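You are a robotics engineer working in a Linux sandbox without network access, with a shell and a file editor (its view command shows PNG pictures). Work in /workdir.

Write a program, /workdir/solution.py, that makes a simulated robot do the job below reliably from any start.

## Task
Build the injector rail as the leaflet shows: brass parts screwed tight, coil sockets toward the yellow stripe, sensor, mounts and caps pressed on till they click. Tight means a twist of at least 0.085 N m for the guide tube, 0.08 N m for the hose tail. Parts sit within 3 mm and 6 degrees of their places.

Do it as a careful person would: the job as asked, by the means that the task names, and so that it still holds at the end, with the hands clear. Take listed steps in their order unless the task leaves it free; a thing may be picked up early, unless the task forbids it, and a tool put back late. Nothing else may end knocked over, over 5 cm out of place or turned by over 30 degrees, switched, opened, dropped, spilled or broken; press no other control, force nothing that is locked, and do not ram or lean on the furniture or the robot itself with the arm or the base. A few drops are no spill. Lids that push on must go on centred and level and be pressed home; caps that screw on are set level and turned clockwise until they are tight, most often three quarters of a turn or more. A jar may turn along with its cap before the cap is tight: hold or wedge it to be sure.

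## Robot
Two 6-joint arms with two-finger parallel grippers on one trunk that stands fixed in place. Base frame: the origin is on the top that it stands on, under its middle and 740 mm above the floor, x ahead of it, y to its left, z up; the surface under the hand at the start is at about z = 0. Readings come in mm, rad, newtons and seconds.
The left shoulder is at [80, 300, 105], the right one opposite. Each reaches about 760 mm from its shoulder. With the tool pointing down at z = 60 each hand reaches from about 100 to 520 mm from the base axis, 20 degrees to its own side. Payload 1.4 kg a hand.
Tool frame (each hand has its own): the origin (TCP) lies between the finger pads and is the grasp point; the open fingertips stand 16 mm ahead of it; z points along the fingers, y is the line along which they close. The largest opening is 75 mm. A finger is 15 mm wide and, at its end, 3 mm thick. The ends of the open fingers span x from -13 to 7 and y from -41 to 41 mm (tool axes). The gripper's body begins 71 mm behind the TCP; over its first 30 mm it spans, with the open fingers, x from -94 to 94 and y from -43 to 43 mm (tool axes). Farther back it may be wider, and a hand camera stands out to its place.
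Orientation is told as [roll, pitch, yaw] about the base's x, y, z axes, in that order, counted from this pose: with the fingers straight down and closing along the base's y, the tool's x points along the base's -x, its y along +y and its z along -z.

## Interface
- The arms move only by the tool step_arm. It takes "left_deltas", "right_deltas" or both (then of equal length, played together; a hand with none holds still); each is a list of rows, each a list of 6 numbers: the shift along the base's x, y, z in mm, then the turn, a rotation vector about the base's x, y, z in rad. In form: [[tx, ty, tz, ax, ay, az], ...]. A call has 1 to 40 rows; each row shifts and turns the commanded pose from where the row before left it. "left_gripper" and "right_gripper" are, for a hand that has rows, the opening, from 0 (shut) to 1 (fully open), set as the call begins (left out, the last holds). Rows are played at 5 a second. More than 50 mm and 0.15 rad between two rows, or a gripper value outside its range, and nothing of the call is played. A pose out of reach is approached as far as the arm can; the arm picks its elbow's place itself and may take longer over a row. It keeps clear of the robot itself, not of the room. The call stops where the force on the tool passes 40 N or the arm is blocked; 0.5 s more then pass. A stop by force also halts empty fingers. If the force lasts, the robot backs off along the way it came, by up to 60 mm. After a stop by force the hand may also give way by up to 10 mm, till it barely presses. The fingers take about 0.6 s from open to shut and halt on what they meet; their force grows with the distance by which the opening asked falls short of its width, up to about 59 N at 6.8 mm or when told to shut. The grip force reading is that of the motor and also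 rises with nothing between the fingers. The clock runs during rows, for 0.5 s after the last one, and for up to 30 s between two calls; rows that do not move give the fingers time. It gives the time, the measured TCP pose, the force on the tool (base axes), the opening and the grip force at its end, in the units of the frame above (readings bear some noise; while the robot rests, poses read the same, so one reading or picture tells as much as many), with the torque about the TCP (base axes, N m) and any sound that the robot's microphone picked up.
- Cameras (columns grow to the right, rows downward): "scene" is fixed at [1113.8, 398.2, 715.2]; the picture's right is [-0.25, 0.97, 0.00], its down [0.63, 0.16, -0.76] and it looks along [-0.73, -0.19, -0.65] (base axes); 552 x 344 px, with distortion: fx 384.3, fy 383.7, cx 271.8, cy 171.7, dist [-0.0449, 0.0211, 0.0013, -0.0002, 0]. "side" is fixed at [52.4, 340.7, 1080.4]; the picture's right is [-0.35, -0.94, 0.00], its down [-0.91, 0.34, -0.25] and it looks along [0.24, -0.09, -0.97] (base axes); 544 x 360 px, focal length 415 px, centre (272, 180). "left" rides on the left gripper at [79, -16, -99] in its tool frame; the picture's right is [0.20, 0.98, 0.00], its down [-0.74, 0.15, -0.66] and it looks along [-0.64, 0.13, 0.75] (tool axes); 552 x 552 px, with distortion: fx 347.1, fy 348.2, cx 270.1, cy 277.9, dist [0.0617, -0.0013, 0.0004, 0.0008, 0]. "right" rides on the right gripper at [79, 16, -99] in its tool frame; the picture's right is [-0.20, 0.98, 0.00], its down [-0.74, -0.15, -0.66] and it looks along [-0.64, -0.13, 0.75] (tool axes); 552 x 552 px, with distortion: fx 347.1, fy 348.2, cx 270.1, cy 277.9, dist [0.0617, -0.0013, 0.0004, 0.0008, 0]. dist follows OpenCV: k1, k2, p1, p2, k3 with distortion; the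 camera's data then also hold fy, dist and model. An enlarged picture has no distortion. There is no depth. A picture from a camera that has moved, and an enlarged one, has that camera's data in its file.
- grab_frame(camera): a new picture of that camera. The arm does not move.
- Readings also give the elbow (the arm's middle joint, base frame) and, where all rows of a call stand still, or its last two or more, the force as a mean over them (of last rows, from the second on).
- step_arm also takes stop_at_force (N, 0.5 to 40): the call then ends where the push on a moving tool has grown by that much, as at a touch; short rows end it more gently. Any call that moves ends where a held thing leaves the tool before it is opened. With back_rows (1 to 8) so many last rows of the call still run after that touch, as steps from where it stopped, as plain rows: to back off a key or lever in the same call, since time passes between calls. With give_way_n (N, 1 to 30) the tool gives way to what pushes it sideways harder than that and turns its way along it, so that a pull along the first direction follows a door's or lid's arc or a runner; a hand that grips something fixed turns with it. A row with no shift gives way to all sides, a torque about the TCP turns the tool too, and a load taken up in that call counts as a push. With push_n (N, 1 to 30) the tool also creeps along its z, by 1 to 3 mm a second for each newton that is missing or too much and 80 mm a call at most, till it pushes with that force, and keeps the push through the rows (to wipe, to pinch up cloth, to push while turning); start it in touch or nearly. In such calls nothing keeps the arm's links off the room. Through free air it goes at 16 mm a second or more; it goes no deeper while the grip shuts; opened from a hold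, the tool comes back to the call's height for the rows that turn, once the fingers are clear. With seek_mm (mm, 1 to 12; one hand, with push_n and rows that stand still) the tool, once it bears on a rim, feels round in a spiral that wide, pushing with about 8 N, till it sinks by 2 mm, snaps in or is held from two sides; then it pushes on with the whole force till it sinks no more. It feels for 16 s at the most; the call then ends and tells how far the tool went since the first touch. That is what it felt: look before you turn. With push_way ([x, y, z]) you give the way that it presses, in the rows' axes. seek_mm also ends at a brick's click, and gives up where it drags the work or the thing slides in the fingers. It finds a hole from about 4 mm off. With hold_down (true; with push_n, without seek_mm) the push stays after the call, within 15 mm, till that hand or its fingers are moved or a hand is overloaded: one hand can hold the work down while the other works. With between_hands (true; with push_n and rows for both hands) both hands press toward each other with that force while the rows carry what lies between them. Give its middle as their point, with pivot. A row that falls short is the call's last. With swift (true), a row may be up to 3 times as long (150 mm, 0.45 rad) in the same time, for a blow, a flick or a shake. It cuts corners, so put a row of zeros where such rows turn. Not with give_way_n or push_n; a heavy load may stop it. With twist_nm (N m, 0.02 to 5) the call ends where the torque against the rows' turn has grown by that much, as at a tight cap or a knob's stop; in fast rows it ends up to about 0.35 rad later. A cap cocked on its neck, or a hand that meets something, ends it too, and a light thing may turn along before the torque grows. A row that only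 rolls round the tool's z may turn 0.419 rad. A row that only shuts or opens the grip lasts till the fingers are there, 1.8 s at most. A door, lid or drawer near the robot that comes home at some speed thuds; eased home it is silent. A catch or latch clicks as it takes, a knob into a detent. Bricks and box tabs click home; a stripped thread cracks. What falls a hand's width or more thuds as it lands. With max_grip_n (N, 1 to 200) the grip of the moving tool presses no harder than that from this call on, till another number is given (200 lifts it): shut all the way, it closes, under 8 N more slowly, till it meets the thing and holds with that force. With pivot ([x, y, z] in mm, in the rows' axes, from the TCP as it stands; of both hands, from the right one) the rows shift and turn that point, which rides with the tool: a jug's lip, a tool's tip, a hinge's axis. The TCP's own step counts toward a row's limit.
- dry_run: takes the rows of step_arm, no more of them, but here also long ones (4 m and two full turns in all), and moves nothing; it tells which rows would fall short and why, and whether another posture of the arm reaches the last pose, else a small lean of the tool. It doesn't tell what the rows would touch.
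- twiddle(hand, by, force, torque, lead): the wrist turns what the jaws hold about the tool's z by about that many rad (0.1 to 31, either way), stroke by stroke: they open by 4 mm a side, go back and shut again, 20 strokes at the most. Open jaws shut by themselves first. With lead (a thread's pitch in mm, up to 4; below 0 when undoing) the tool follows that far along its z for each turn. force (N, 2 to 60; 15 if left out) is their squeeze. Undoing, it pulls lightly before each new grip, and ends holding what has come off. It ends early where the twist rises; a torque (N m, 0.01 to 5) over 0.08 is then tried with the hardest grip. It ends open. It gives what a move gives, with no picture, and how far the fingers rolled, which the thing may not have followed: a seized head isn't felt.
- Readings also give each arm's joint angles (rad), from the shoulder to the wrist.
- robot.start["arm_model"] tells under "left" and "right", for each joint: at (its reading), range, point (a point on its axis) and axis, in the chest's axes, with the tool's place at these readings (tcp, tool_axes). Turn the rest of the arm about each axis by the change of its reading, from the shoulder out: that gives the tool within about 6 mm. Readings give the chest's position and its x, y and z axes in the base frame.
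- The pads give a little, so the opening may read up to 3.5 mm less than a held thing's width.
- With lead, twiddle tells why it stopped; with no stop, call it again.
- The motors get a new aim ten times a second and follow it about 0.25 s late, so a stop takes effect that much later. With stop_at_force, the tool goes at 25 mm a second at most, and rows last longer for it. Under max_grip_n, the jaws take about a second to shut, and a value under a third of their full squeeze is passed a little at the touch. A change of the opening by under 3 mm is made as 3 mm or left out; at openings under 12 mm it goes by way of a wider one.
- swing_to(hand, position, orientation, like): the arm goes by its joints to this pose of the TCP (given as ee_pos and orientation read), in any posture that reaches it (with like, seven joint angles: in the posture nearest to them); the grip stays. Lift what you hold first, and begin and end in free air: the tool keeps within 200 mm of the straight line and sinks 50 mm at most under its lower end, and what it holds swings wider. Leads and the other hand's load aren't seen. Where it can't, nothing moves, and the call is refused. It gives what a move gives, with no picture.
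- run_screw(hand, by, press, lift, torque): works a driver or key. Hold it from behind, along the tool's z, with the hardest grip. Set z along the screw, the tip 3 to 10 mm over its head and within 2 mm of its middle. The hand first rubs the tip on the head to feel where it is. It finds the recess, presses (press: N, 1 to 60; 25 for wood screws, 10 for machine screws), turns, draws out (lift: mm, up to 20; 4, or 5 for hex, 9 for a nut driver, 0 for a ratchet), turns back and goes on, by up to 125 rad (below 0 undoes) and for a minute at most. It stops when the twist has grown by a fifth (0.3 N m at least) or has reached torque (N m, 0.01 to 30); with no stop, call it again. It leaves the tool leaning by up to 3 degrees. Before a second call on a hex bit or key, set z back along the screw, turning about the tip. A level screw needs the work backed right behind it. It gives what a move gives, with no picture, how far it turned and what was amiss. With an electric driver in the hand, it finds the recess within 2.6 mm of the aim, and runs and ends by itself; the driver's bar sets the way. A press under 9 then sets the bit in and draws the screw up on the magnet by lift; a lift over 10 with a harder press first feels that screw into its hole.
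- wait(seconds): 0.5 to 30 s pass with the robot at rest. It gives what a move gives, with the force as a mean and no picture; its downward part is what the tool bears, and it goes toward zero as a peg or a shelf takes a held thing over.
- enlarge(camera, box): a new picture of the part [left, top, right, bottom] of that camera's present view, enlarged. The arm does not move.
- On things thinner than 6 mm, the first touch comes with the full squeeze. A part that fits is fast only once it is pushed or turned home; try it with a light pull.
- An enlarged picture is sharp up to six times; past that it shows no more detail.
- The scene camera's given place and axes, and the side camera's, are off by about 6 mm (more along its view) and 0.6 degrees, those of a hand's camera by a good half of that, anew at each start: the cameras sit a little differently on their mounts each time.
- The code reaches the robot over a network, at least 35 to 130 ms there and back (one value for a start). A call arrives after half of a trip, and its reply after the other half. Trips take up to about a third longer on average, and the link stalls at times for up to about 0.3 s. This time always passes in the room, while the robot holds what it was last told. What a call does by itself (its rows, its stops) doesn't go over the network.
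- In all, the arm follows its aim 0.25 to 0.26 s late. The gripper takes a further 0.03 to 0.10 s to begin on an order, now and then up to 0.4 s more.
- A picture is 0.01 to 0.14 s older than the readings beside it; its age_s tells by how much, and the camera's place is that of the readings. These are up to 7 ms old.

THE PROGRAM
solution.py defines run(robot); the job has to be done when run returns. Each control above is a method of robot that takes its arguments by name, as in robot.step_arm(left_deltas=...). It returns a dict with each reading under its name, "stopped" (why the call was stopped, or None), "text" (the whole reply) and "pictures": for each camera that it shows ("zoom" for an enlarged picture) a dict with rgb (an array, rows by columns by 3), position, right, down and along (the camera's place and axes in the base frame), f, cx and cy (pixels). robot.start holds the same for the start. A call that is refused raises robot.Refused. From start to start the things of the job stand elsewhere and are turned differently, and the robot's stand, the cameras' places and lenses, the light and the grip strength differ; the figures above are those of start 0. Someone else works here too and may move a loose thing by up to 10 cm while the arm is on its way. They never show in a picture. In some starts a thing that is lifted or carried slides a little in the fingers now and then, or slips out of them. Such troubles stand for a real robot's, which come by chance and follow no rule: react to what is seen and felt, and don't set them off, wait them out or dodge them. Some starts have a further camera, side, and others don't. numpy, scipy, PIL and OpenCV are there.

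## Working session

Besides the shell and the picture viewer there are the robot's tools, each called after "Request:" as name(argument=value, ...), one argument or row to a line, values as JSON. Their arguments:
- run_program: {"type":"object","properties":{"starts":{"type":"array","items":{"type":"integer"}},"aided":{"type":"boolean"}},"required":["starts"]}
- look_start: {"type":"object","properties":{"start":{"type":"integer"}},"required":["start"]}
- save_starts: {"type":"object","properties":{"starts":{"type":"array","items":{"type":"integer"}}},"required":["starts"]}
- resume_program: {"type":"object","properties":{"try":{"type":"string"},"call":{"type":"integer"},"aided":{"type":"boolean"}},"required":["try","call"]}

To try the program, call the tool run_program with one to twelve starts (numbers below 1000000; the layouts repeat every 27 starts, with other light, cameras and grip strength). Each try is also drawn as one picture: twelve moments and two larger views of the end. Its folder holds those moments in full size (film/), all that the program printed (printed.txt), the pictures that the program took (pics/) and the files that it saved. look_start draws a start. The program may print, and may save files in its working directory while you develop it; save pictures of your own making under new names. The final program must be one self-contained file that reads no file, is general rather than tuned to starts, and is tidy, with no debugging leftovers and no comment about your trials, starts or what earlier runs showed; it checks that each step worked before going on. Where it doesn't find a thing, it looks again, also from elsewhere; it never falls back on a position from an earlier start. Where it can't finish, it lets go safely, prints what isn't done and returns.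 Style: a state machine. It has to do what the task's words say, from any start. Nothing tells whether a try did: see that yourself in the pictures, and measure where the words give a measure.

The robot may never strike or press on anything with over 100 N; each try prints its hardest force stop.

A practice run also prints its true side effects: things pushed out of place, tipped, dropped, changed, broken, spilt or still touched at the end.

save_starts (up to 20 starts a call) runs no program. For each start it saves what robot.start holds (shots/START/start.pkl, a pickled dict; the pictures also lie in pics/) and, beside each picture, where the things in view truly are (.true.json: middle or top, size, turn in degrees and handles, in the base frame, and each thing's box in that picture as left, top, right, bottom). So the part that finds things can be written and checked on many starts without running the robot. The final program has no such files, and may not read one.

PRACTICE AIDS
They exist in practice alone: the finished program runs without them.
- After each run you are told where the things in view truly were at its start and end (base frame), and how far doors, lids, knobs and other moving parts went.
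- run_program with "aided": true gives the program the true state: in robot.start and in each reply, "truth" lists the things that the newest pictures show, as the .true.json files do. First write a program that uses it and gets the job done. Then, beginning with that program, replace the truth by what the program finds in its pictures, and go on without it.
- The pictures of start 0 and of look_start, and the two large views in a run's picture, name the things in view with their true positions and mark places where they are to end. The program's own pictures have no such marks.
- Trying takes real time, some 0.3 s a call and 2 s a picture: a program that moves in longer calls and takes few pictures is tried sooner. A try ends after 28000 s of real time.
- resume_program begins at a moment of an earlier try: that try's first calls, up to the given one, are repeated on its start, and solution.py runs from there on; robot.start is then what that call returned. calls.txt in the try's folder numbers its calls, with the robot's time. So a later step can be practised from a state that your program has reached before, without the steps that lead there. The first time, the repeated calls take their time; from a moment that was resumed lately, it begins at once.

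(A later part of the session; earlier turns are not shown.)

```bash
cd /workdir && cat src/d_find.py; cat dev/hooks.py dev/D.py dev/ed.py dev/lg.sh
```

```text
# ------------------------------------------------------------- finding parts

class Plan:
    """A map of the bench, drawn from views: where each paint shows, and small sharp shapes."""

    PAINTS = ("brass", "blue", "green", "orange", "black")
    CELL, HALF = 2.0, 540.0

    def __init__(self, views):
        cell = self.CELL
        size = (round(2 * self.HALF / cell),) * 2
        sums, self.seen = np.zeros((len(self.PAINTS) + 2, *size), np.float32), np.zeros(size, np.float32)
        for view in views:
            to_camera = inv(view.camera) @ shift(-self.HALF, -self.HALF, 11)
            lens = np.array([[view.f, 0, view.centre[0]], [0, view.f, view.centre[1]], [0, 0, 1]])
            H = lens @ (to_camera[:3, [0, 1, 3]] * [cell, cell, 1])

            def laid_flat(image):
                return cv2.warpPerspective(np.float32(image), H, size, flags=cv2.INTER_LINEAR | cv2.WARP_INVERSE_MAP,
                                           borderMode=cv2.BORDER_REPLICATE)
            uv = np.stack(np.meshgrid(*(np.linspace(0, n - 1, 24) for n in view.size)), -1)
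            steep = cv2.resize(np.maximum(-(view.rays(uv) @ view.camera[2, :3]), 0), view.size)
            ahead = np.add.outer(H[2, 1] * np.arange(size[1]), H[2, 0] * np.arange(size[0])) + H[2, 2] > 0
            weight = np.pad(np.where(view.open & (steep > 0.4), steep ** 4, 0)[1:-1, 1:-1], 1)
            weight = laid_flat(weight) * ahead
            blur = max(0.4, 0.4 * cell * view.f / view.camera[2, 3])
            logs = laid_flat(cv2.GaussianBlur(view.logs, (0, 0), blur))
            paper = np.clip(logs @ np.float32([7.1, -6.9, 0.1]), -0.2, 0.6)
            logs -= cv2.resize(cv2.medianBlur(np.uint8(np.clip(logs[::4, ::4].mean(2) * 80 + 160, 0, 255)), 13)
                               / 80 - 2, size)[..., None].astype(np.float32)
            dx, dy = (cv2.Sobel(logs @ CONTRAST, -1, *d) / 8 for d in ((1, 0), (0, 1)))
            inner = cv2.erode(np.uint8(weight > 0), np.ones((5, 5)))
            xx, xy, yy = (cv2.GaussianBlur(p.sum(2) * inner, (0, 0), 5 / cell) for p in (dx * dx, dx * dy, dy * dy))
            sharp = np.sqrt(np.maximum((xx + yy) / 2 - np.hypot((xx - yy) / 2, xy), 0))
            sums += np.array([*map(shades(logs).get, self.PAINTS), sharp, paper]) * weight
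            self.seen += weight
        self.maps = dict(zip((*self.PAINTS, "steel", "paper"), sums / (self.seen + 0.01)))

    def read(self, image, points):
        return sample(np.float32(image), (np.asarray(points)[..., :2] + self.HALF) / self.CELL)

    def peaks(self, paint, floor):
        """Places where a paint is thickest, best first."""
        image = self.maps[paint]
        if paint != "steel":
            image = cv2.GaussianBlur(image, (0, 0), (8 if paint in ("brass", "orange") else 5) / self.CELL)
        top = cv2.dilate(image, np.ones((2 * round(11 / self.CELL) + 1,) * 2))
        rows, columns = np.nonzero((image >= top) & (image > floor))
        return [np.array([columns[i], rows[i]]) * self.CELL - self.HALF for i in np.argsort(-image[rows, columns])]

    def best_place(self, image, points, judge, xs, ys, yaws):
        """The place of a pattern of points on a map that a judge of the values there likes best."""
        centres, best = np.array(list(itertools.product(xs, ys)), float), (-np.inf, None)
        for yaw in np.array(yaws) * DEG:
            score = judge(self.read(image, centres[:, None] + np.array(points) @ rz(yaw)[:2, :2].T))
            if score.max() > best[0]:
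                best = (score.max(), flat(*centres[score.argmax()], yaw))
        return best

    def leaflet(self):
        """The place of the middle of the leaflet's lower edge; its x points away from the reader."""
        pairs = [((d, y), (-d, y)) for y in range(-200, 201, 20) for d in (8, 18)]
        pairs += [((d, s * 200), (d, s * 240)) for s in (1, -1) for d in range(10, 50, 6)]
        score, place = self.best_place(self.maps["paper"], np.reshape(pairs, (-1, 2)),
                                       lambda v: np.minimum(v[:, ::2] - v[:, 1::2], 0.4).mean(1),
                                       range(120, 380, 4), range(-160, 161, 8), range(-30, 31, 2))
        return place if score > 0.1 else None


def directed(kind, stance):
    """Whether it matters how a part is turned on the table."""
    return stance == "lying" or kind is COIL


class Part:
    """A loose part.

    place: a frame on the ground under its middle; score: how well the pictures matched; seen_from: from how far.
    """

    def __init__(self, kind, stance, place, score=1.0, seen_from=200.0):
        self.kind, self.stance, self.place, self.score, self.seen_from = kind, stance, place, score, seen_from
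        self.setbacks = 0
        self.pose = place @ kind.stances[stance]
        self.centre = apply(self.pose, (0, 0, kind.length / 2))


def edge_field(logs):
    """Edges as vectors of twice their angle, so that it doesn't matter which side is the brighter."""
    dx, dy = (cv2.Sobel(logs @ CONTRAST, -1, *d) / 8 for d in ((1, 0), (0, 1)))
    a, b = (dx * dx - dy * dy).sum(2), 2 * (dx * dy).sum(2)
    size = np.hypot(a, b) + 1e-9
    return [c * np.minimum(np.sqrt(size) / 0.07, 1) / size for c in (a, b)]


class Patch:
    """The piece of a view around a point of the table, at one pixel a millimetre."""

    HALF = 36

    def __init__(self, view, point, reach):
        self.view, self.point, self.reach = view, np.array(point, float), round(reach)
        self.to_camera = inv(view.camera)
        place = apply(self.to_camera, self.point + 10 * UP)
        self.uv, self.scale = view.pixels(place), view.f / max(place[2], 20)
        steps = np.arange(-self.HALF - self.reach, self.HALF + self.reach + 1) * self.scale
        uv = self.uv + np.stack(np.meshgrid(steps, steps), -1)
        shown = np.float32(view.sees(uv, view.open))
        logs = sample(cv2.blur(view.logs, (round(self.scale) | 1,) * 2), uv)
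        if shown.any():
            logs -= np.median(logs.mean(2)[shown > 0])
        self.shades = {paint: shade * shown for paint, shade in shades(logs).items()}
        self.edges = [e * shown for e in edge_field(logs)]

    def spots(self, T, points):
        return (self.view.pixels(apply(T, points)) - self.uv) / self.scale + self.HALF

    def colour_score(self, model, T):
        labels = np.full((2 * self.HALF + 1,) * 2, 255, np.uint8)
        for k in np.argsort(-np.linalg.norm(apply(T, model.centres), axis=1)):
            cv2.fillConvexPoly(labels, cv2.convexHull(np.int32(self.spots(T, model.corners[k]) * 8)), int(k), shift=3)
        around = cv2.dilate(np.uint8(labels < 255), np.ones((9, 9))) * (labels == 255)
        score, area = 0.0, 0.0
        for paint in self.shades.keys() & set(model.paints):
            own = np.float32(np.isin(labels, np.flatnonzero(model.paints == paint)))
            pattern = own - around * min(1.0, 2 * own.sum() / (around.sum() + 1))
            score = score + cv2.matchTemplate(self.shades[paint], np.float32(pattern), cv2.TM_CCORR)
            area += own.sum()
        return score / (area + 1)

    def edge_score(self, model, T):
        outline = Outline(self.view, model, T)
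        u, v = np.clip(np.rint(self.spots(T, outline.points)), 0, 2 * self.HALF).astype(int).T
        x, y = outline.normals.T
        score = 0.0
        for field, part in zip(self.edges, (x * x - y * y, 2 * x * y)):
            pattern = np.zeros((2 * self.HALF + 1,) * 2, np.float32)
            np.add.at(pattern, (v, u), part * outline.weight)
            score = score + cv2.matchTemplate(field, pattern, cv2.TM_CCORR)
        return score / (outline.weight.sum() + 3)

    def match(self, kind, stance, yaws=None):
        """The part of that kind and stance that matches best near the point."""
        if yaws is None:
            yaws = np.arange(0, 360 if directed(kind, stance) else 60 if kind.paint == "brass" else 1, 15) * DEG
        poses = [self.to_camera @ pose(rz(yaw), self.point) @ kind.stances[stance] for yaw in yaws]
        colours = [self.colour_score(kind.model, T) for T in poses]
        top = max(colour.max() for colour in colours)
        weights, best = (0.25, 0.85) if kind is PLUNGER else (0.6, 0.45), (-1.0, pose(p=self.point))
        for yaw, T, colour in zip(yaws, poses, colours):
            if kind is PLUNGER or colour.max() > max(0.1, top - 0.15):
                _, score, _, at = cv2.minMaxLoc(weights[0] * colour + weights[1] * self.edge_score(kind.model, T))
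                if score > best[0]:
                    ray = self.view.rays(self.uv + (np.array(at) - self.reach) * self.scale)
                    best = (score, pose(rz(yaw), to_level(self.view.camera, ray, self.point[2] + 10) - 10 * UP))
        return Part(kind, stance, best[1], best[0], norm(self.point - self.view.camera[:3, 3]))


def views_of(views, point):
    """The views that show the table around a point, the clearest first."""
    ring = np.array([(14, 0, 5), (-14, 0, 5), (0, 14, 5), (0, -14, 5), (0, 0, 25)]) + point
    ranked = []
    for view in views:
        place = apply(inv(view.camera), ring)
        shown = (view.sees(view.pixels(place), view.open) & (place[:, 2] > 30)).mean()
        steep = view.camera[2, 3] / norm(place[0])
        if shown > 0.5 and steep > 0.4:
            ranked.append((shown ** 2 * min(steep, 0.8) / norm(place[0]), view))
    return [view for _, view in sorted(ranked, key=lambda pair: -pair[0])]


def identify(views, point, kinds):
    """The part of some kinds that best explains a spot."""
    views, found = views_of(views, point)[:3], []
    patch = views and Patch(views[0], point, 20 if kinds[0].length > 26 else 12)
    for kind in kinds if views else ():
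        for stance in kind.stances:
            first = patch.match(kind, stance)
            yaws = heading(first.place) + np.array([-8, 0, 8] if stance == "lying" else [0]) * DEG
            scores = [first.score]
            if first.score > 0.2:
                scores += [Patch(view, first.place[:3, 3], 6).match(kind, stance, yaws).score for view in views[1:]]
            first.score = np.mean(scores) - (0.0 if stance == next(iter(kind.stances)) else 0.1)
            found.append(first)
    return max(found, key=lambda part: part.score, default=None)


def refine(view, part, others=()):
    """Fits a part's outline where it rests. Its score is then the share of the outline found."""
    stance = part.kind.stances[part.stance]
    A = adjoint(inv(stance))
    fit = Fit(view, part.kind.model, inv(view.camera) @ part.pose, A @ spread((3, 3, 1.3), (0.6, 0.6, 8)) @ A.T,
              2.5 * view.f / norm(part.centre - view.camera[:3, 3]), others)
    place = view.camera @ fit.pose @ inv(stance)
    return Part(part.kind, part.stance, pose(rz(heading(place)), place[:3, 3]), fit.support)


def recognise(view, expected, kinds, others):
    """What a close view shows where some part is expected: a part of some kinds, well measured, or None."""
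    patch, best = Patch(view, expected.place[:3, 3], 18), (0.0, None)
    guesses = [patch.match(kind, stance) for kind in kinds for stance in kind.stances]
    if expected.stance == "lying":
        guesses += [patch.match(expected.kind, "lying", heading(expected.place) + np.arange(a - 24, a + 25, 8) * DEG)
                    for a in (0, 180)]
    for guess in guesses:
        if guess.score > max(other.score for other in guesses) - 0.2:
            found = refine(view, guess, others)
            if found.kind is COIL and found.stance != "lying":
                turned = [Part(COIL, found.stance, found.place @ pose(rz(yaw * DEG))) for yaw in range(0, 360, 6)]
                found = refine(view, max(turned, key=lambda part: agreement(
                    view, COIL.model, inv(view.camera) @ part.pose, others)), others)
            merit = found.score + guess.score + 0.05 * ((found.kind, found.stance) == (expected.kind, expected.stance))
            if found.score > 0.5 and merit > best[0]:
                best = (merit, found)
    return best[1]




# ---- development hooks
import time as _time, traceback as _tb, pickle as _pk, os as _os
np.set_printoptions(precision=1,suppress=True,linewidth=200)
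_LOG=open('log.txt','w');_T=[0.0];_J=[];_N=[0]
def _log(*a): print('%6.1f'%_T[0],*a,file=_LOG,flush=True)
_print=print
def print(*a,**k):
    if 'file' in k: return _print(*a,**k)
    _log('PRINT',*a,'w%.1f'%_J[0].arm.width if _J else '')
def _shot(view,fit,text,size=276):
    im=np.clip(view.rgb,0,255).astype('u1');k=1
    P=[]
    if fit is not None and hasattr(fit,'outline'):
        U=view.pixels(apply(fit.pose,fit.outline.points));lo,hi=U.min(0),U.max(0);c=(lo+hi)/2;h=max(60,(hi-lo).max()*.75);h=min(h,276);c=np.clip(c,h,552-h)
        k=size/2/h;im=cv2.warpAffine(im,np.float32([[k,0,-(c[0]-h)*k],[0,k,-(c[1]-h)*k]]),(size,size),flags=cv2.INTER_LINEAR)
        for u,e,st in zip((U-c+h)*k,fit.miss,fit.strength): cv2.circle(im,tuple(np.int32(u+.5)),1,(0,255,0) if abs(e)<max(1,view.f/500) and st>.3 else (255,0,0) if st>.3 else (255,0,255),-1)
    else: im=cv2.resize(im,(size,size),interpolation=cv2.INTER_AREA)
    t='%d %s'%(_T[0],text);cv2.putText(im,t,(3,13),0,.42,(0,0,0),3);cv2.putText(im,t,(3,13),0,.42,(255,255,0),1)
    _os.makedirs('shots',exist_ok=True);cv2.imwrite('shot_%03d_%d_%s.jpg'%(_N[0],_T[0],text.split()[0]),im[...,::-1]);_N[0]+=1
_FITS=[];_fi=Fit.__init__
def _fit(self,view,model,*a,**k):
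    _fi(self,view,model,*a,**k);self.view=view;self.model=model;_FITS.append(self);del _FITS[:-40]
Fit.__init__=_fit
def _wrap(cls,name,after):
    f=getattr(cls,name)
    def g(self,*a,**k):
        _FITS.clear();r=f(self,*a,**k);after(self,r,*a,**k);return r
    setattr(cls,name,g)
def _best(): return max(_FITS,key=lambda f:f.support)
def _ang(T): return 'p%s ax%s'%(T[:3,3],T[:3,2]*57.3)
def _lp(self,r,arm,part,*a):
    f=min(_FITS,key=lambda f:abs(f.support-r.score)) if r else _best();_dump('loose',self.bench,[f.view],(KINDS.index(part.kind),part.stance,part.place))
    _shot(f.view,f,'loose %.2f'%f.support);_log('  loose',part.kind.name,part.stance,part.centre,'sup %.2f'%f.support,r and (r.stance+' d%s z%.1f dyaw %.0f'%((r.centre-part.centre),r.place[2,3],wrap(heading(r.place)-heading(part.place))/DEG)))
_wrap(Eyes,'loose_part',_lp)
def _hp(self,r,arm,kind,held,view=None,*a,**k):
    f=_best();_shot(f.view,f,'held %.2f'%f.support);_log('  held',['%.2f'%x.support for x in _FITS],'w%.1f'%arm.width,'was',_ang(held),'now',None if r is None else _ang(r))
_wrap(Eyes,'held_part',_hp)
def _sp(self,r,arm,slot,*a,**k):
    f=max([f for f in _FITS if f.model is slot.kind.model],key=lambda f:f.support);_shot(f.view,f,'seated %.2f'%f.support)
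    D=None if r is None else inv(slot.pose)@r
    _dump('seated',self.bench,list({id(x.view):x.view for x in _FITS}.values()),(self.bench.slots.index(slot),r))
    _log('  seated',slot.kind.name,'NONE' if r is None else _ang(D)+' yaw %.1f'%(heading(D)/DEG),'sup %.2f len %d'%(f.support,f.length),*_truth(arm.robot.job))
_wrap(Eyes,'seated_part',_sp)
def _lk(self,r,*a,**k):
    f=_FITS[-1] if _FITS else None
    _log('  look','no rail' if f is None else '%s sup %.2f len %d sur %.1f'%('ok' if r[1] else 'REJ',f.support,f.length,f.surprise))
_wrap(Eyes,'look',_lk)
_vi=View.__init__
def _view(self,picture,hand,q,width,table):
    _vi(self,picture,hand,q,width,table);self.raw=(picture,hand,q,width,table)
View.__init__=_view
def _dump(tag,bench,views,extra=None):
    V=[({**v.raw[0],'rgb':cv2.imencode('.jpg',v.raw[0]['rgb'],[1,96,cv2.IMWRITE_JPEG_SAMPLING_FACTOR,cv2.IMWRITE_JPEG_SAMPLING_FACTOR_444])[1]},*v.raw[1:]) for v in views]
    _pk.dump(dict(views=V,x=bench.calibration.x,P=bench.calibration.P,stated=bench.calibration.stated,leaflet=bench.leaflet,slots=[(s.filled,s.seen) for s in bench.slots],parts=[(KINDS.index(p.kind),p.stance,p.place,p.score,p.seen_from) for p in bench.parts],extra=extra,truth=bench.arms[0].robot.last.get('truth')),open('d_%04d_%s.pkl'%(_T[0],tag),'wb'))
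def _up(self,r,views):
    _dump('update%d'%len(views),self,views)
    if len(views)>1: _log('  parts',*['%s/%s(%d,%d)%d'%(p.kind.name[:3],p.stance[0],*p.centre[:2],p.score*100) for p in self.parts])
    else: _shot(views[0],None,'inspect')
_wrap(Bench,'update',_up)
def _nm(self,r):
    _log('  plan',self.kind.name,self.part.stance,self.part.centre,'score %.2f'%self.part.score,r and '%s%s cost %.1f tilt %.0f%s open %d -> %s'%(r.arm.hand,' daring'*self.daring,r.cost,r.tilt/DEG,' ODD'*(r.grasp.way is not UP),r.opening,'slot' if r.into else (r.result.stance,r.result.centre)))
_wrap(Planner,'next_move',_nm)
def _am(self,r,move,held): _log('  amend',r and 'cost %.1f tilt %.0f -> %s'%(r.cost,r.tilt/DEG,'slot' if r.into else (r.result.stance,r.result.centre)))
_wrap(Planner,'amend',_am)
def _st(self,r,*a,**k): _log('  settle %.1f'%r)
_wrap(Arm,'settle',_st)
def _stk(self,r,*a,**k): _log('  stroke %.2f of %.2f'%(r[0],a[1]),r[1],self.arm.pose[:3,3]-self.upright(0,a[2])[:3,3])
_wrap(Job,'stroke',_stk)
_sl=Arm.slide
def _slide(self,T,*a,**k):
    _sl(self,T,*a,**k);d=self.pose[:3,3]-T[:3,3]
    if norm(d)>4: _log('  slide off',d)
Arm.slide=_slide
class _Robot:
    def __init__(self,robot): self._r=robot;self.last={};self.start=robot.start;self.Refused=robot.Refused;self.n=0;self.job=None
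    def __getattr__(self,name):
        f=getattr(self._r,name)
        def g(**k):
            r=f(**k);self.n+=1;self.last=r if 'truth' in r else getattr(self,'last',{});_T[0]=r.get('t',_T[0]);j=self.job
            special={a:b for a,b in k.items() if a in('push_n','seek_mm','stop_at_force','twist_nm','by','torque','force','give_way_n')}
            if name!='dry_run' and (special or r.get('stopped') or 'heard' in r['text'] or 'out of reach' in r['text']):
                h=j.arm.hand;extra=[l for l in r['text'].split('\n') if not l.startswith(('t:','left_','right_','chest','left joints allow','right joints allow','truth'))]
                _log('  #%d'%self.n,name,special,'F',np.array(r[h+'_contact_force']),'M',np.array(r[h+'_torque'])*100,'w',r[h+'_gripper_width'],'tcp',np.array(r[h+'_ee_pos']),'|',' '.join(extra)[:200])
            return r
        return g
def _truth(job,near=None,r=14):
    L=job.arm.robot.last.get('truth') or [];out=[]
    near=job.slot.pose[:3,3] if near is None else near
    for t in L:
        c=apply(job.calibration.stand(),t['centre'])
        if norm((c-near)[:2])<r: out.append('%s z%s yaw%s tilt%s'%(t['name'],t.get('foot_top_z'),t.get('yaw'),t.get('tilt')))
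    return out
_run=run
def run(robot):
    robot=_Robot(robot);job=robot.job=Job(robot);_setup(job);_J.append(job)
    for name,f in list(vars(Job).items()):
        if name in _STATES:
            def g(self,f=f,name=name):
                _log(name.upper(),'#%d'%robot.n,self.slot and '%s %d'%(self.slot.kind.name,self.slot.pose[1,3]) if name in('find','check') else '')
                r=f(self)
                if name in('align','insert') and self.held is not None: _log('  foot',self.foot()-self.slot.pose[:3,3],'ax',(self.offset@self.arm.pose@self.held)[:2,2]*57.3)
                return r
            setattr(Job,name,g)
    try: job.run()
    except Exception: _log(_tb.format_exc());_print('CRASH',_tb.format_exc()[-300:])
    _print('t %d'%_T[0],''.join('.#'[s.done] for s in job.bench.slots),'effort %d'%sum(s.effort for s in job.bench.slots),'cpu %d'%_time.process_time())
_STATES={'start','approach','find','plan','pick','set_down','align','insert','screw','let_go','check','recover','press','search','review','finish','turn_coil'}
def _setup(job): pass
exec(open('/workdir/dev/L.py').read())
class R: pass
def load_dump(f):
    d=pickle.load(open(f,'rb'));r=R();r.start=start_of(0);cal=Calibration(r.start);cal.stated=d['stated'];cal.x,cal.P=d['x'],d['P']
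    arms=[Arm(r,h,cal) for h in HANDS];B=Bench(cal,arms);B.leaflet=d['leaflet']
    for s,(f_,seen) in zip(B.slots,d['slots']): s.filled,s.seen=f_,seen
    B.parts=[Part(KINDS[p[0]],*p[1:]) for p in d['parts']];V=[]
    for pic,hand,q,w,tab in d['views']:
        v=View({**pic,'rgb':cv2.imdecode(pic['rgb'],1)},hand,q,w,tab);v.hide_hand(cal.mount(hand),4);V.append(B.prepare(v))
    return B,V,d
def crop(v,p,half=45,size=180):
    pl=apply(inv(v.camera),p);c=v.pixels(pl);h=half*v.f/pl[2];k=size/2/h
    im=cv2.warpAffine(np.clip(v.rgb,0,255).astype('u1'),np.float32([[k,0,-(c[0]-h)*k],[0,k,-(c[1]-h)*k]]),(size,size),flags=cv2.INTER_CUBIC)
    return im,lambda P:(v.pixels(apply(inv(v.camera),P))-c+h)*k
def drawpart(v,im,to,part,col=(0,255,0)):
    o=Outline(v,part.kind.model,inv(v.camera)@part.pose)
    for u in to(apply(part.pose,o.points)): cv2.circle(im,tuple(np.int32(u+.5)),0,col,-1)
def _p(f): return f if '/' in f else '/workdir/src/'+f
def sub(f,a,b):
    s=open(_p(f)).read(); assert s.count(a)==1,(f,s.count(a),a); open(_p(f),'w').write(s.replace(a,b))
def span(f,a,b,new):
    s=open(_p(f)).read();i=s.index(a);j=len(s) if b is None else s.index(b,i);open(_p(f),'w').write(s[:i]+new+s[j:])
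#!/bin/bash
# lg.sh RUN S T0 T1 [filter-out regex]
awk -v a=$3 -v b=$4 '$1+0>=a && $1+0<=b' runs/$1_start$2/log.txt | grep -Ev "${5:-settle|look ok|slide off}" | tr -s ' ' | cut -c1-${W:-190}
```

```bash
cd /workdir && cat src/h_plan.py src/e_room.py
```

```text
# ------------------------------------------------------------------ planning

TIP_CORNERS = np.array([(x, y, 16.0) for x in (-4.8, 4.8) for y in (-1, 1)])
TIP_CLEARANCE, PAD = 2.5, 8.0
PICK_HOVER, SEAT_HOVER, LET_GO = 38.0, 6.0, 7.0


def centred(held):
    """A part's pose in the tool's frame after the closing fingers have centred and squared it."""
    axis = held[:3, 2]
    point = apply(held, (0, 0, -(held[:3, 3] - [0, 0, PAD]) @ axis))
    hinge = np.cross(axis, axis * [1, 0, 1])
    square = turn(hinge / (norm(hinge) + 1e-9) * math.asin(abs(axis[1])))
    return pose(square, point * [1, 0, 1]) @ shift(*-point) @ held


def clearance(T, width):
    """The height of the hand's lowest point."""
    balls = tool_balls("left", width)
    return (balls[:, :3] @ T[2, :3] + T[2, 3] - balls[:, 3]).min()


class Grasp:
    """A way to take a part.

    tool: the tool's pose in the part's place; way: the way out from there; held: the part's pose in the tool's frame.
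    """

    def __init__(self, rest, tool, width, cost, way=UP):
        self.tool, self.width, self.cost, self.way = tool, width, cost, way
        self.held = centred(inv(tool) @ rest)


def plain_grasp(kind, stance, cost, R, height, skew=0.0):
    """The pads on the part's axis, or as near to it as the table lets them."""
    rest, width = kind.stances[stance], 2 * kind.radius / math.cos(skew) + 16 * abs(math.tan(skew))
    T = pose(R, apply(rest, (0, 0, height))) @ shift(z=-PAD)
    lift = max(0.0, TIP_CLEARANCE - apply(T, TIP_CORNERS * [1, width / 2 + 7, 1])[:, 2].min()) / -R[2, 2]
    return Grasp(rest, T @ shift(z=-lift), width, cost if lift < 11 else math.inf)


def grasps_for(kind, stance):
    """The usual ways to take a part in some stance, the best first. A positive tilt brings the camera down."""
    grasps = []
    if stance == "lying":
        for spin, tilt, lean, skew, k in itertools.product(
                (0, 180), (48, 44, 38, 30, 20, 10, 0, -15, -30), (0, 10, -10, 20, -20),
                (0, 12, -12, 22, -22, 32, -32), range(len(kind.grips))):
            spread_of_pads = (kind.radius * abs(math.sin(skew * DEG)) + 4.8) / math.cos(skew * DEG)
            low, high = kind.body[0] + spread_of_pads, kind.body[1] - spread_of_pads
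            if low < high and not (k and (lean or skew)):
                R = rx(lean * DEG) @ rz((spin + skew) * DEG) @ ry(-tilt * DEG) @ DOWN
                cost = abs(tilt) / 15 + abs(lean) / 3 + (skew / 7) ** 2 + k / 2
                height = kind.grips[k] if kind.length > 30 or abs(tilt) > 35 else kind.grips[k] - 4
                height = max((low + high) / 2, min(height, high - 3)) if skew else height
                grasps.append(plain_grasp(kind, stance, cost, R, height, skew * DEG))
    else:
        heights = kind.grips if stance == "upright" else [kind.length - h for h in kind.grips]
        for spin, tilt, k in itertools.product(range(0, 360, 15), (0, 10, 20, 30, 38, 45, 50, 55, -15, -30, -38),
                                               range(len(heights))):
            if kind is not COIL or abs(math.cos(spin * DEG)) > 0.9:
                R = rz(spin * DEG) @ ry(-tilt * DEG) @ DOWN
                grasps.append(plain_grasp(kind, stance, abs(tilt) / 5 + k, R, heights[k]))
    return sorted((grasp for grasp in grasps if grasp.cost < math.inf), key=lambda grasp: grasp.cost)


GRASPS = {(kind, stance): grasps_for(kind, stance) for kind in KINDS for stance in kind.stances}
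ODD_RANGE = np.array([(-75 * DEG, -45 * DEG, -120 * DEG, 0.2, PAD, 0), (75 * DEG, 72 * DEG, 120 * DEG, 0.88, 14, 4)])


def odd_grasp(part, outward, yaw, tilt, spin, share, pad, lift):
    """A grasp from any side, for a part at the end of the arm's reach or in a tight place."""
    kind, rest = part.kind, part.kind.stances[part.stance]
    R = rz(outward + yaw) @ ry(-tilt) @ rz(spin) @ DOWN
    T = pose(R, apply(rest, (0, 0, share * kind.length)) + lift * UP) @ shift(z=-pad)
    points = apply(inv(T) @ rest, kind.model.samples[::5, :3])
    across = points[points[:, 2] < 20, 1]
    skew, lean = math.asin(abs(R[:, 1] @ rest[:3, 2])), math.asin(abs(R[2, 1]))
    way = UP - R[:, 1] * R[2, 1] - 0.6 * R[:, 2]
    cost = 10 + (skew / DEG / 7) ** 2 + (lean / DEG / 12) ** 2 + (pad - PAD) / 2 + abs(share - 0.65) * 6 + lift
    return Grasp(rest, T @ shift(y=(across.max() + across.min()) / 2), np.ptp(across), cost, way / norm(way))


class Move:
    """Taking a part with one arm and putting it down again. into: the slot, or else result: the part afterwards."""

    def __init__(self, arm, grasp, opening, cost, held):
        self.arm, self.grasp, self.opening, self.cost, self.held = arm, grasp, opening, cost, held
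        self.tilt = math.atan2(-held[0, 2], -held[2, 2])
        self.goal = self.into = self.result = None

    @property
    def target(self):
        """The pose in which the part is left."""
        return self.goal @ self.held

    def ending(self, cost, goal, into=None, result=None):
        move = Move(self.arm, self.grasp, self.opening, self.cost + cost, self.held)
        move.goal, move.into, move.result = goal, into, result
        return move


def resting(kind, T):
    """A part's pose moved up or down until the part touches the table."""
    return shift(z=-apply(T, kind.model.points)[:, 2].min()) @ T


def release_width(kind, move):
    """The opening with which a part is left on the table."""
    return min(move.opening, 2 * kind.radius + (30 if kind is COIL else 18))


def likeness(A, B):
    return max(0.0, 1 - norm(gap(A, B) * [1, 1, 1, 40, 40, 40]) / 40)


def cheapest(options):
    return min(options, key=lambda option: option[0], default=None)


class Planner:
    """Finds the next move that brings a part toward its slot. A daring one goes nearer to things and to limits."""

    def __init__(self, bench, arms, part, slot, daring):
        self.bench, self.arms, self.part, self.slot, self.kind = bench, arms, part, slot, part.kind
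        self.margin, self.daring, self.memory = 2.0 if daring else 4.0, daring, {}
        self.blocks = {arm: bench.blocks(arm, [part]) for arm in arms}
        self.to_base = {arm: inv(arm.base) for arm in arms}

    def once(self, work, *arguments, key=None):
        """What some work gives; it is done only the first time."""
        key = (work, key or arguments)
        if key not in self.memory:
            self.memory[key] = work(*arguments)
        return self.memory[key]

    def space(self, arm, width):
        return Space(arm, self.blocks[arm], width)

    def postures(self, arm, T, out):
        """The postures at a pose and at the end of a way out from it; None where the arm has none."""
        postures = []
        for share in (0, 1):
            postures.append(inverse(self.to_base[arm] @ shift(*share * out) @ T, arm.hand))
            if joint_room(postures[-1]) < 0.02 or arm.room_at(postures[-1]) < (0.035 if self.daring else 0.06):
                return None
        return postures

    def price(self, arm, T, width, out, on_table=True):
        """What it costs to be at a pose and to come and go by some way; None where that can't be done."""
        postures, space = self.postures(arm, T, out), self.once(self.space, arm, width)
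        room = space.room(postures[0], on_table) if postures else -1
        if room < self.margin or space.room(postures[1]) < self.margin:
            return None
        if any(likeness(T, other) > 0.7 for other in self.bench.barred_poses):
            return None
        failures = sum(likeness(T, other) for other in self.bench.failed_poses)
        return max(0.0, 10 - room) / 2 + max(0.0, 0.25 - min(map(arm.room_at, postures))) * 10 + 8 * failures

    def odd_grasps(self, arm, part):
        """Tries grasps at random, then ever nearer to the best of them."""
        outward = math.atan2(*(part.centre - arm.shoulder)[1::-1]) - heading(part.place)
        random, pool = np.random.default_rng(len(self.bench.failed_poses)), []
        for count in range(7000 if norm(part.centre - arm.shoulder) < 800 else 0):
            x = random.uniform(*ODD_RANGE)
            if count > 3500 and pool:
                x = np.clip(pool[random.integers(len(pool[:12]))][1] + 0.1 * (x - ODD_RANGE.mean(0)), *ODD_RANGE)
            grasp = odd_grasp(part, outward, *x)
            T, opening = part.place @ grasp.tool, round(grasp.width + 11)
            postures = opening <= FULL_WIDTH and self.postures(arm, T, PICK_HOVER * part.place[:3, :3] @ grasp.way)
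            if postures:
                room = self.once(self.space, arm, opening).room(postures[0], True)
                short = max(0.0, self.margin + 1 - room) + max(0.0, TIP_CLEARANCE - clearance(grasp.tool, opening))
                pool = sorted([*pool, (grasp.cost + 12 * short, x, grasp)], key=lambda entry: entry[0])[:400]
        return [grasp for _, _, grasp in pool if clearance(grasp.tool, grasp.width + 11) > TIP_CLEARANCE - 0.5]

    def picks(self, part):
        """The ways to take a part, the cheapest for each way of holding it."""
        found = {}
        for arm in self.arms:
            odd = self.odd_grasps(arm, part) if self.daring and part is self.part else []
            for grasp in GRASPS[self.kind, part.stance] + odd:
                key = self.hold(arm, grasp.held, 0.4)
                for extra, cost in ((18, 0), (11, 1.5))[grasp in odd:]:
                    if grasp.cost < min(found[key].cost if key in found else 99, 15 + 99 * (part is self.part)):
                        opening, out = round(grasp.width + extra), PICK_HOVER * part.place[:3, :3] @ grasp.way
                        price = self.price(arm, part.place @ grasp.tool, opening, out)
                        if price is not None:
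                            if key not in found or grasp.cost + price + cost < found[key].cost:
                                found[key] = Move(arm, grasp, opening, grasp.cost + price + cost, grasp.held)
                            break
        return sorted(found.values(), key=lambda move: move.cost)

    def hold(self, arm, held, fineness=1.0):
        """A key that is the same for grasps that hold the part alike."""
        numbers = [*held[:3, 3], *50 * held[:3, 2], *10 * held[:3, 0] * (self.kind is COIL)]
        return (arm, *np.round(np.array(numbers) * fineness))

    def seating(self, pick):
        """The best (cost, tool pose) that puts a held part home, or None."""
        options, rise = [], self.slot.entry + 2 * SEAT_HOVER - self.slot.pose[2, 3] + 10
        low, high = (-68, -35) if self.kind is SENSOR else (-8, 36)
        for spin in range(0, 1 if self.kind is COIL else 360, 10) if low < pick.tilt / DEG < high else ():
            T = self.slot.pose @ pose(rz(spin * DEG)) @ inv(pick.held)
            price = self.price(pick.arm, T, 2 * self.kind.radius + LET_GO, rise * UP, False)
            if price is not None:
                options.append((price + abs(pick.arm.solve(T, 0)[5]) / 2, T))
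        return cheapest(options)

    def endings(self, pick, stance):
        """Tool poses, in the frame of the new place, that leave the part in some stance; with their costs."""
        held, options = pick.held, []
        rolls = (0, 180, 12, -12, 168, -168) if stance == "lying" else (0,)
        for lean, roll in itertools.product((0, 4, -4, 8, -8, 12, -12), rolls):
            spin = 0 if self.kind is COIL else math.atan2(held[1, 0], held[1, 1]) + roll * DEG
            T = pose(ry(lean * DEG)) @ self.kind.stances[stance] @ pose(rz(spin))
            T = resting(self.kind, T) @ inv(held)
            if T[2, 2] < 0 and clearance(T, 2 * self.kind.radius + LET_GO) > TIP_CLEARANCE - 1.5:
                options.append((abs(lean) / 2 + 2 * bool(roll % 180), T))
        return sorted(options, key=lambda option: option[0])[:3]

    def putting(self, pick, result):
        """The best (cost, tool pose) that leaves a held part as result; a round one may stand turned any way."""
        options, width = [], release_width(self.kind, pick)
        for cost, T in self.once(self.endings, pick, result.stance, key=(self.hold(pick.arm, pick.held), result.stance)):
            for spin in [0] if directed(self.kind, result.stance) else range(0, 360, 20):
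                if not options or cost + 0.5 < cheapest(options)[0]:
                    goal = result.place @ pose(rz(spin * DEG)) @ T
                    price = self.price(pick.arm, goal, width, PICK_HOVER * UP)
                    options += [] if price is None else [(cost + price, goal)]
        return cheapest(options)

    def finish(self, pick, result=None):
        """The move that starts with a pick and ends in the slot, or else as result; None if there is none."""
        key = self.hold(pick.arm, pick.held)
        if result is None:
            option = self.once(self.seating, pick, key=key)
            return option and pick.ending(*option, into=self.slot)
        option = self.once(self.putting, pick, result, key=(key, result))
        return option and pick.ending(*option, result=result)

    def best_move(self, part, result=None):
        best = None
        for pick in self.once(self.picks, part)[:40]:
            if best and pick.cost >= best.cost:
                break
            move = self.finish(pick, result)
            best = move if move and (best is None or move.cost < best.cost) else best
        return best

    def stopovers(self):
        """Places and stances in which the part might be put down on its way."""
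        target = self.slot.pose[:3, 3]
        groups = [[min(self.arms, key=lambda arm: norm(arm.shoulder - target))]] + [self.arms] * (len(self.arms) > 1)
        states = []
        for group in groups:
            spots = self.bench.free_spots(group, (2 * target + self.part.centre) / 3, [self.part])
            for stance, spot in itertools.product(self.kind.stances, spots):
                if stance != "inverted" or self.part.stance == stance:
                    out = math.atan2(*(spot - group[0].shoulder[:2])[::-1])
                    turns = (90, -90, 135, -135, 180, 0) if directed(self.kind, stance) else (0,)
                    states += [Part(self.kind, stance, flat(*spot, out + a * DEG)) for a in turns]
        return states

    def search(self, part, depth):
        """The first move of the best way that it finds with so many stopovers; its cost is that of the whole way."""
        if depth == 0:
            return self.best_move(part)
        moves, last_stance = [], "lying" if self.kind is SENSOR else "upright"
        for result in self.once(self.stopovers):
            if result is not part and (depth > 1 or result.stance == last_stance):
                move = self.best_move(part, result)
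                then = move and self.once(self.search, result, depth - 1)
                if then:
                    move.cost += then.cost + 6
                    moves.append(move)
                    if len(moves) > 2 or part is not self.part:
                        break
        return min(moves, key=lambda move: move.cost, default=None)

    def next_move(self):
        best = None
        for depth in range(4):
            move = self.search(self.part, depth)
            if move and (best is None or move.cost < best.cost):
                best = move
            if best and best.cost < 10 * (depth + 1) + self.once(self.picks, self.part)[0].cost:
                break
        return best

    def still_suits(self, move, place):
        """Whether a move's grasp can be made with the part a little off its place."""
        self.margin, self.daring = 1.5, True
        out = PICK_HOVER * place[:3, :3] @ move.grasp.way
        return self.price(move.arm, place @ move.grasp.tool, move.opening, out) is not None

    def amend(self, move, held):
        """The rest of a move, planned anew for the part as it really sits in the fingers."""
        pick = Move(move.arm, move.grasp, move.opening, 0.0, held)
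        self.memory = {(self.picks, (self.part,)): [pick]}
        return self.finish(pick, move.result) or self.next_move()


# ----------------------------------------------------------------- obstacles

def block(T, x, y, z, radius=0.0):
    """An obstacle: a box in the frame T, grown sideways by a radius."""
    low, high = np.array([x, y, z], float).T
    return inv(T @ pose(p=(low + high) / 2)), (high - low) / 2, radius


def pillar(x, y, radius, top, bottom=0.0):
    return block(np.eye(4), (x, x), (y, y), (bottom, top), radius)


def blocks_of(model, T):
    """Obstacles that stand for a model's solids."""
    blocks = []
    for corners, centre, half in zip(model.corners, model.centres, (np.ptp(c, axis=0) / 2 for c in model.corners)):
        if half[2] > 0.5:
            radius = half[:2].max() if len(corners) > 8 else 0.0
            half = half * [0, 0, 1] if radius else half
            blocks.append(block(T, *zip(centre - half, centre + half), radius))
    return blocks


def distances(blocks, points):
    """Each point's distance from the nearest of some obstacles."""
    if not blocks:
        return np.full(len(points), np.inf)
    T, half, radius = (np.array(column) for column in zip(*blocks))
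    d = np.abs(points @ T[:, :3, :3].transpose(0, 2, 1) + T[:, None, :3, 3]) - half[:, None]
    side = (np.hypot(np.maximum(d[..., 0], 0), np.maximum(d[..., 1], 0))
            + np.minimum(np.maximum(d[..., 0], d[..., 1]), 0) - radius[:, None])
    outside = np.hypot(np.maximum(side, 0), np.maximum(d[..., 2], 0))
    return (outside + np.minimum(np.maximum(side, d[..., 2]), 0)).min(0)


def finger_balls():
    sections = [(16, -4.8, 2.5, 2), (9, -11, 3.4, 3), (2, -17.5, 4.3, 3), (-5, -24, 5.1, 4), (-12, -30, 6, 4),
                (-22, -39, 10, 4), (-32, -48, 14, 4), (-43, -66, 18, 5), (-49, -88, 21, 6), (-64, -93, 22, 6)]
    return np.array([(x, y, z, 0) for z, back, thick, n in sections
                     for x in np.linspace(back, 4.8, n) for y in (0, thick)])


FINGER_BALLS = finger_balls()
PALM_BALLS = np.array([(x, y, -68, 12) for x in np.linspace(-82, -6, 4) for y in np.linspace(-37, 37, 4)]
                      + [(-44, 0, z, 32) for z in (-100, -135, -166)] + [(-80, 0, -92, 18)]
                      + [(-10, 0, -112, 12)])
CAMERA_BALLS = np.array([(80, -16, -102, 17), (84, -17, -116, 21), (10, -7, -113, 11), (30, -10, -113, 11), (50, -13, -113, 11)])


def tool_balls(hand, width):
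    """Balls (x, y, z, radius) that stand for the hand, in the tool frame."""
    finger = FINGER_BALLS + [0, width / 2, 0, 0]
    return np.concatenate([finger, finger * [1, -1, 1, 1], PALM_BALLS, CAMERA_BALLS * [1, SIDE[hand], 1, 1]])


def link_balls(q, hand):
    """Balls that stand for the arm between the shoulder and the hand."""
    shoulder, elbow, pitch, yaw = (np.array(p) for p in skeleton(q, hand)[0])
    motor = yaw - 55 * rz(q[0]) @ ry(q[1] + q[2] + q[3])[:, 0]
    centres = [*np.linspace(shoulder, elbow, 6)[1:], *np.linspace(elbow, pitch, 6)[1:], motor]
    return np.column_stack([centres, [40] * 5 + [45] * 4 + [40, 36]])


def load_balls(kind, held):
    """Balls that stand for a part at a pose in the tool frame."""
    model = kind.model
    radii = [max(np.ptp(corners, axis=0)) / 2 for corners in model.corners]
    return np.column_stack([apply(held, model.centres), radii])


GUARD_BALLS = np.array([(-3, 15, -12, 19), (-8, -14, 0, 20), (-35, -2, -66, 48), (-54, -2, -136, 48), (81, -17, -118, 32),
                        (-6, 32, -68, 21), (-6, -26, -63, 25), (-78, 38, -61, 13), (-78, -34, -66, 20)], float)
MAST = [(0, 0, 30, 1200), (0, 0, 55, 45)]
MAST_BLOCKS = [pillar(*upright) for upright in MAST]


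def guard_room(q, hand):
    """How far the arm is from where the robot stops it to spare its foot, its upper link or the mast."""
    joints, T = skeleton(q, hand)
    points, foot = apply(T, GUARD_BALLS[:, :3] * [1, SIDE[hand], 1]), arm_base(hand) + [6, 0, -61]
    rooms = [(joints[3] - arm_base(hand)) @ rz(q[0])[:, 0] - 60]
    if q[2] > 1.6:
        for a, b, radius in ((*np.array(joints[:2]), 42), (foot - [0, 74, 0], foot + [0, 74, 0], 31)):
            along = np.clip((points - a) @ (b - a) / norm(b - a) ** 2, 0, 1)
            rooms.append((np.linalg.norm(points - a - np.outer(along, b - a), axis=1) - GUARD_BALLS[:, 3]).min() - radius)
    if q[0] * SIDE[hand] < -0.8:
        links = link_balls(q, hand)
        rooms.append((distances(MAST_BLOCKS, points) - GUARD_BALLS[:, 3]).min() - 2)
        rooms.append((distances(MAST_BLOCKS, links[:, :3]) - links[:, 3]).min() - 24)
    return min(rooms)


class Space:
    """What one arm, with a given opening and load, has to keep clear of."""

    def __init__(self, arm, blocks, width, load=()):
        self.hand, self.base, self.to_read, self.blocks = arm.hand, arm.base, arm.to_read, blocks
        self.balls = np.concatenate([tool_balls(arm.hand, width), np.reshape(load, (-1, 4))])
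        self.centres = np.array([inv(T)[:3, 3] for T, _, _ in blocks])
        self.radii = np.array([norm(half) + radius for _, half, radius in blocks])

    def near(self, point, reach):
        close = np.linalg.norm(self.centres - point, axis=1) < self.radii + reach
        return [self.blocks[i] for i in np.flatnonzero(close)]

    def room(self, q, tips_on_table=False):
        """The least clearance in this posture, up to 40 mm."""
        T, links = self.base @ forward(q, self.hand), link_balls(q, self.hand)
        links[:, :3] = apply(self.base, links[:, :3])
        points, radii = apply(T, self.balls[:, :3]), self.balls[:, 3]
        above = points[:, 2] - radii
        if tips_on_table:
            above = above[self.balls[:, 2] < -20]
        own = guard_room(self.to_read(q), self.hand) - 2
        hand = distances(self.near(apply(T, (-15, 0, -70)), 175), points) - radii
        arm = distances(self.near(links[7, :3], 260), links[3:, :3]) - links[3:, 3]
        return min(40.0, above.min(), hand.min(), arm.min(), own)

    def is_clear(self, route, margin, ends):
        """Whether a route keeps the margin; near the ends, given as (place, room), it needs no more than they have."""
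        for a, b in zip(route, route[1:]):
            n = math.ceil(np.abs((b - a) * [500, 500, 450, 260, 190, 110]).sum() / 14) + 1
            for share in sorted(np.linspace(0, 1, n + 1), key=lambda s: abs(s - 0.5)):
                q = a + (b - a) * share
                tcp = forward(q, self.hand)[:3, 3]
                if self.room(q) < min(margin, *(room + 0.25 * norm(tcp - place) for place, room in ends)):
                    return False
        return True

    def raised(self, q, height):
        """A posture like q with the hand that much higher, tilted outward where the wrist needs it."""
        T = forward(q, self.hand)
        for tilt in np.arange(0, 50, 7) * DEG:
            for back in (0, 0.6):
                R = rz(q[0]) @ ry(-tilt) @ rz(-q[0]) @ T[:3, :3]
                up = inverse(pose(R, T[:3, 3] + rz(q[0]) @ [-back * height, 0, height]), self.hand)
                if joint_room(up) > 0.04:
                    return up
        return q

    def arches(self, start, goal):
        """Routes from start to goal that go higher and higher."""
        yield [start, goal]
        low = [forward(q, self.hand)[2, 3] for q in (start, goal)]
        for level in (65, 90, 115, 140, 170, 210):
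            a, b = (self.raised(q, max(0.0, level - z)) for q, z in zip((start, goal), low))
            yield [start, a, b, goal]
            yield [start, a, self.raised((a + b) / 2, 45), b, goal]
        a, b = (self.raised(q, max(0.0, 130 - z)) for q, z in zip((start, goal), low))
        for high in ((-0.3, 1.65, 1.45), (-0.6, 1.8, 1.45)):
            folded = [np.array([q[0], *high, 0, q[5]]) for q in (start, goal)]
            yield [start, a, *folded, b, goal]
            yield [start, *folded, goal]

    def detour(self, start, goal, margin, ends):
        """A route through random postures, grown from both ends."""
        trees, random = ([[start]], [[goal]]), np.random.default_rng(0)
        for _ in range(400):
            tree = trees[random.integers(2)]
            q = np.clip(tree[random.integers(len(tree))][-1] + random.normal(0, 0.4, 6) * random.random(),
                        JOINT_LOW + 0.1, JOINT_HIGH - 0.1)
            if joint_room(q) > 0.05 and self.room(q) > margin:
                nearest = [min(tree, key=lambda branch: norm(branch[-1] - q)) for tree in trees]
                joined = [self.is_clear([branch[-1], q], margin, ends) for branch in nearest]
                if all(joined):
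                    return nearest[0] + [q] + nearest[1][::-1]
                if any(joined):
                    trees[joined.index(True)].append(nearest[joined.index(True)] + [q])
        return None

    def route(self, start, goal):
        """Postures that lead from start to goal, as low as the things between them allow; or None."""
        ends = [(forward(q, self.hand)[:3, 3], self.room(q) - 1.5) for q in (start, goal)]
        for margin in (16, 8):
            for route in self.arches(start, goal):
                if self.is_clear(route, margin, ends):
                    return route
        return self.detour(start, goal, 8, ends) or self.detour(start, goal, 3, ends)
```

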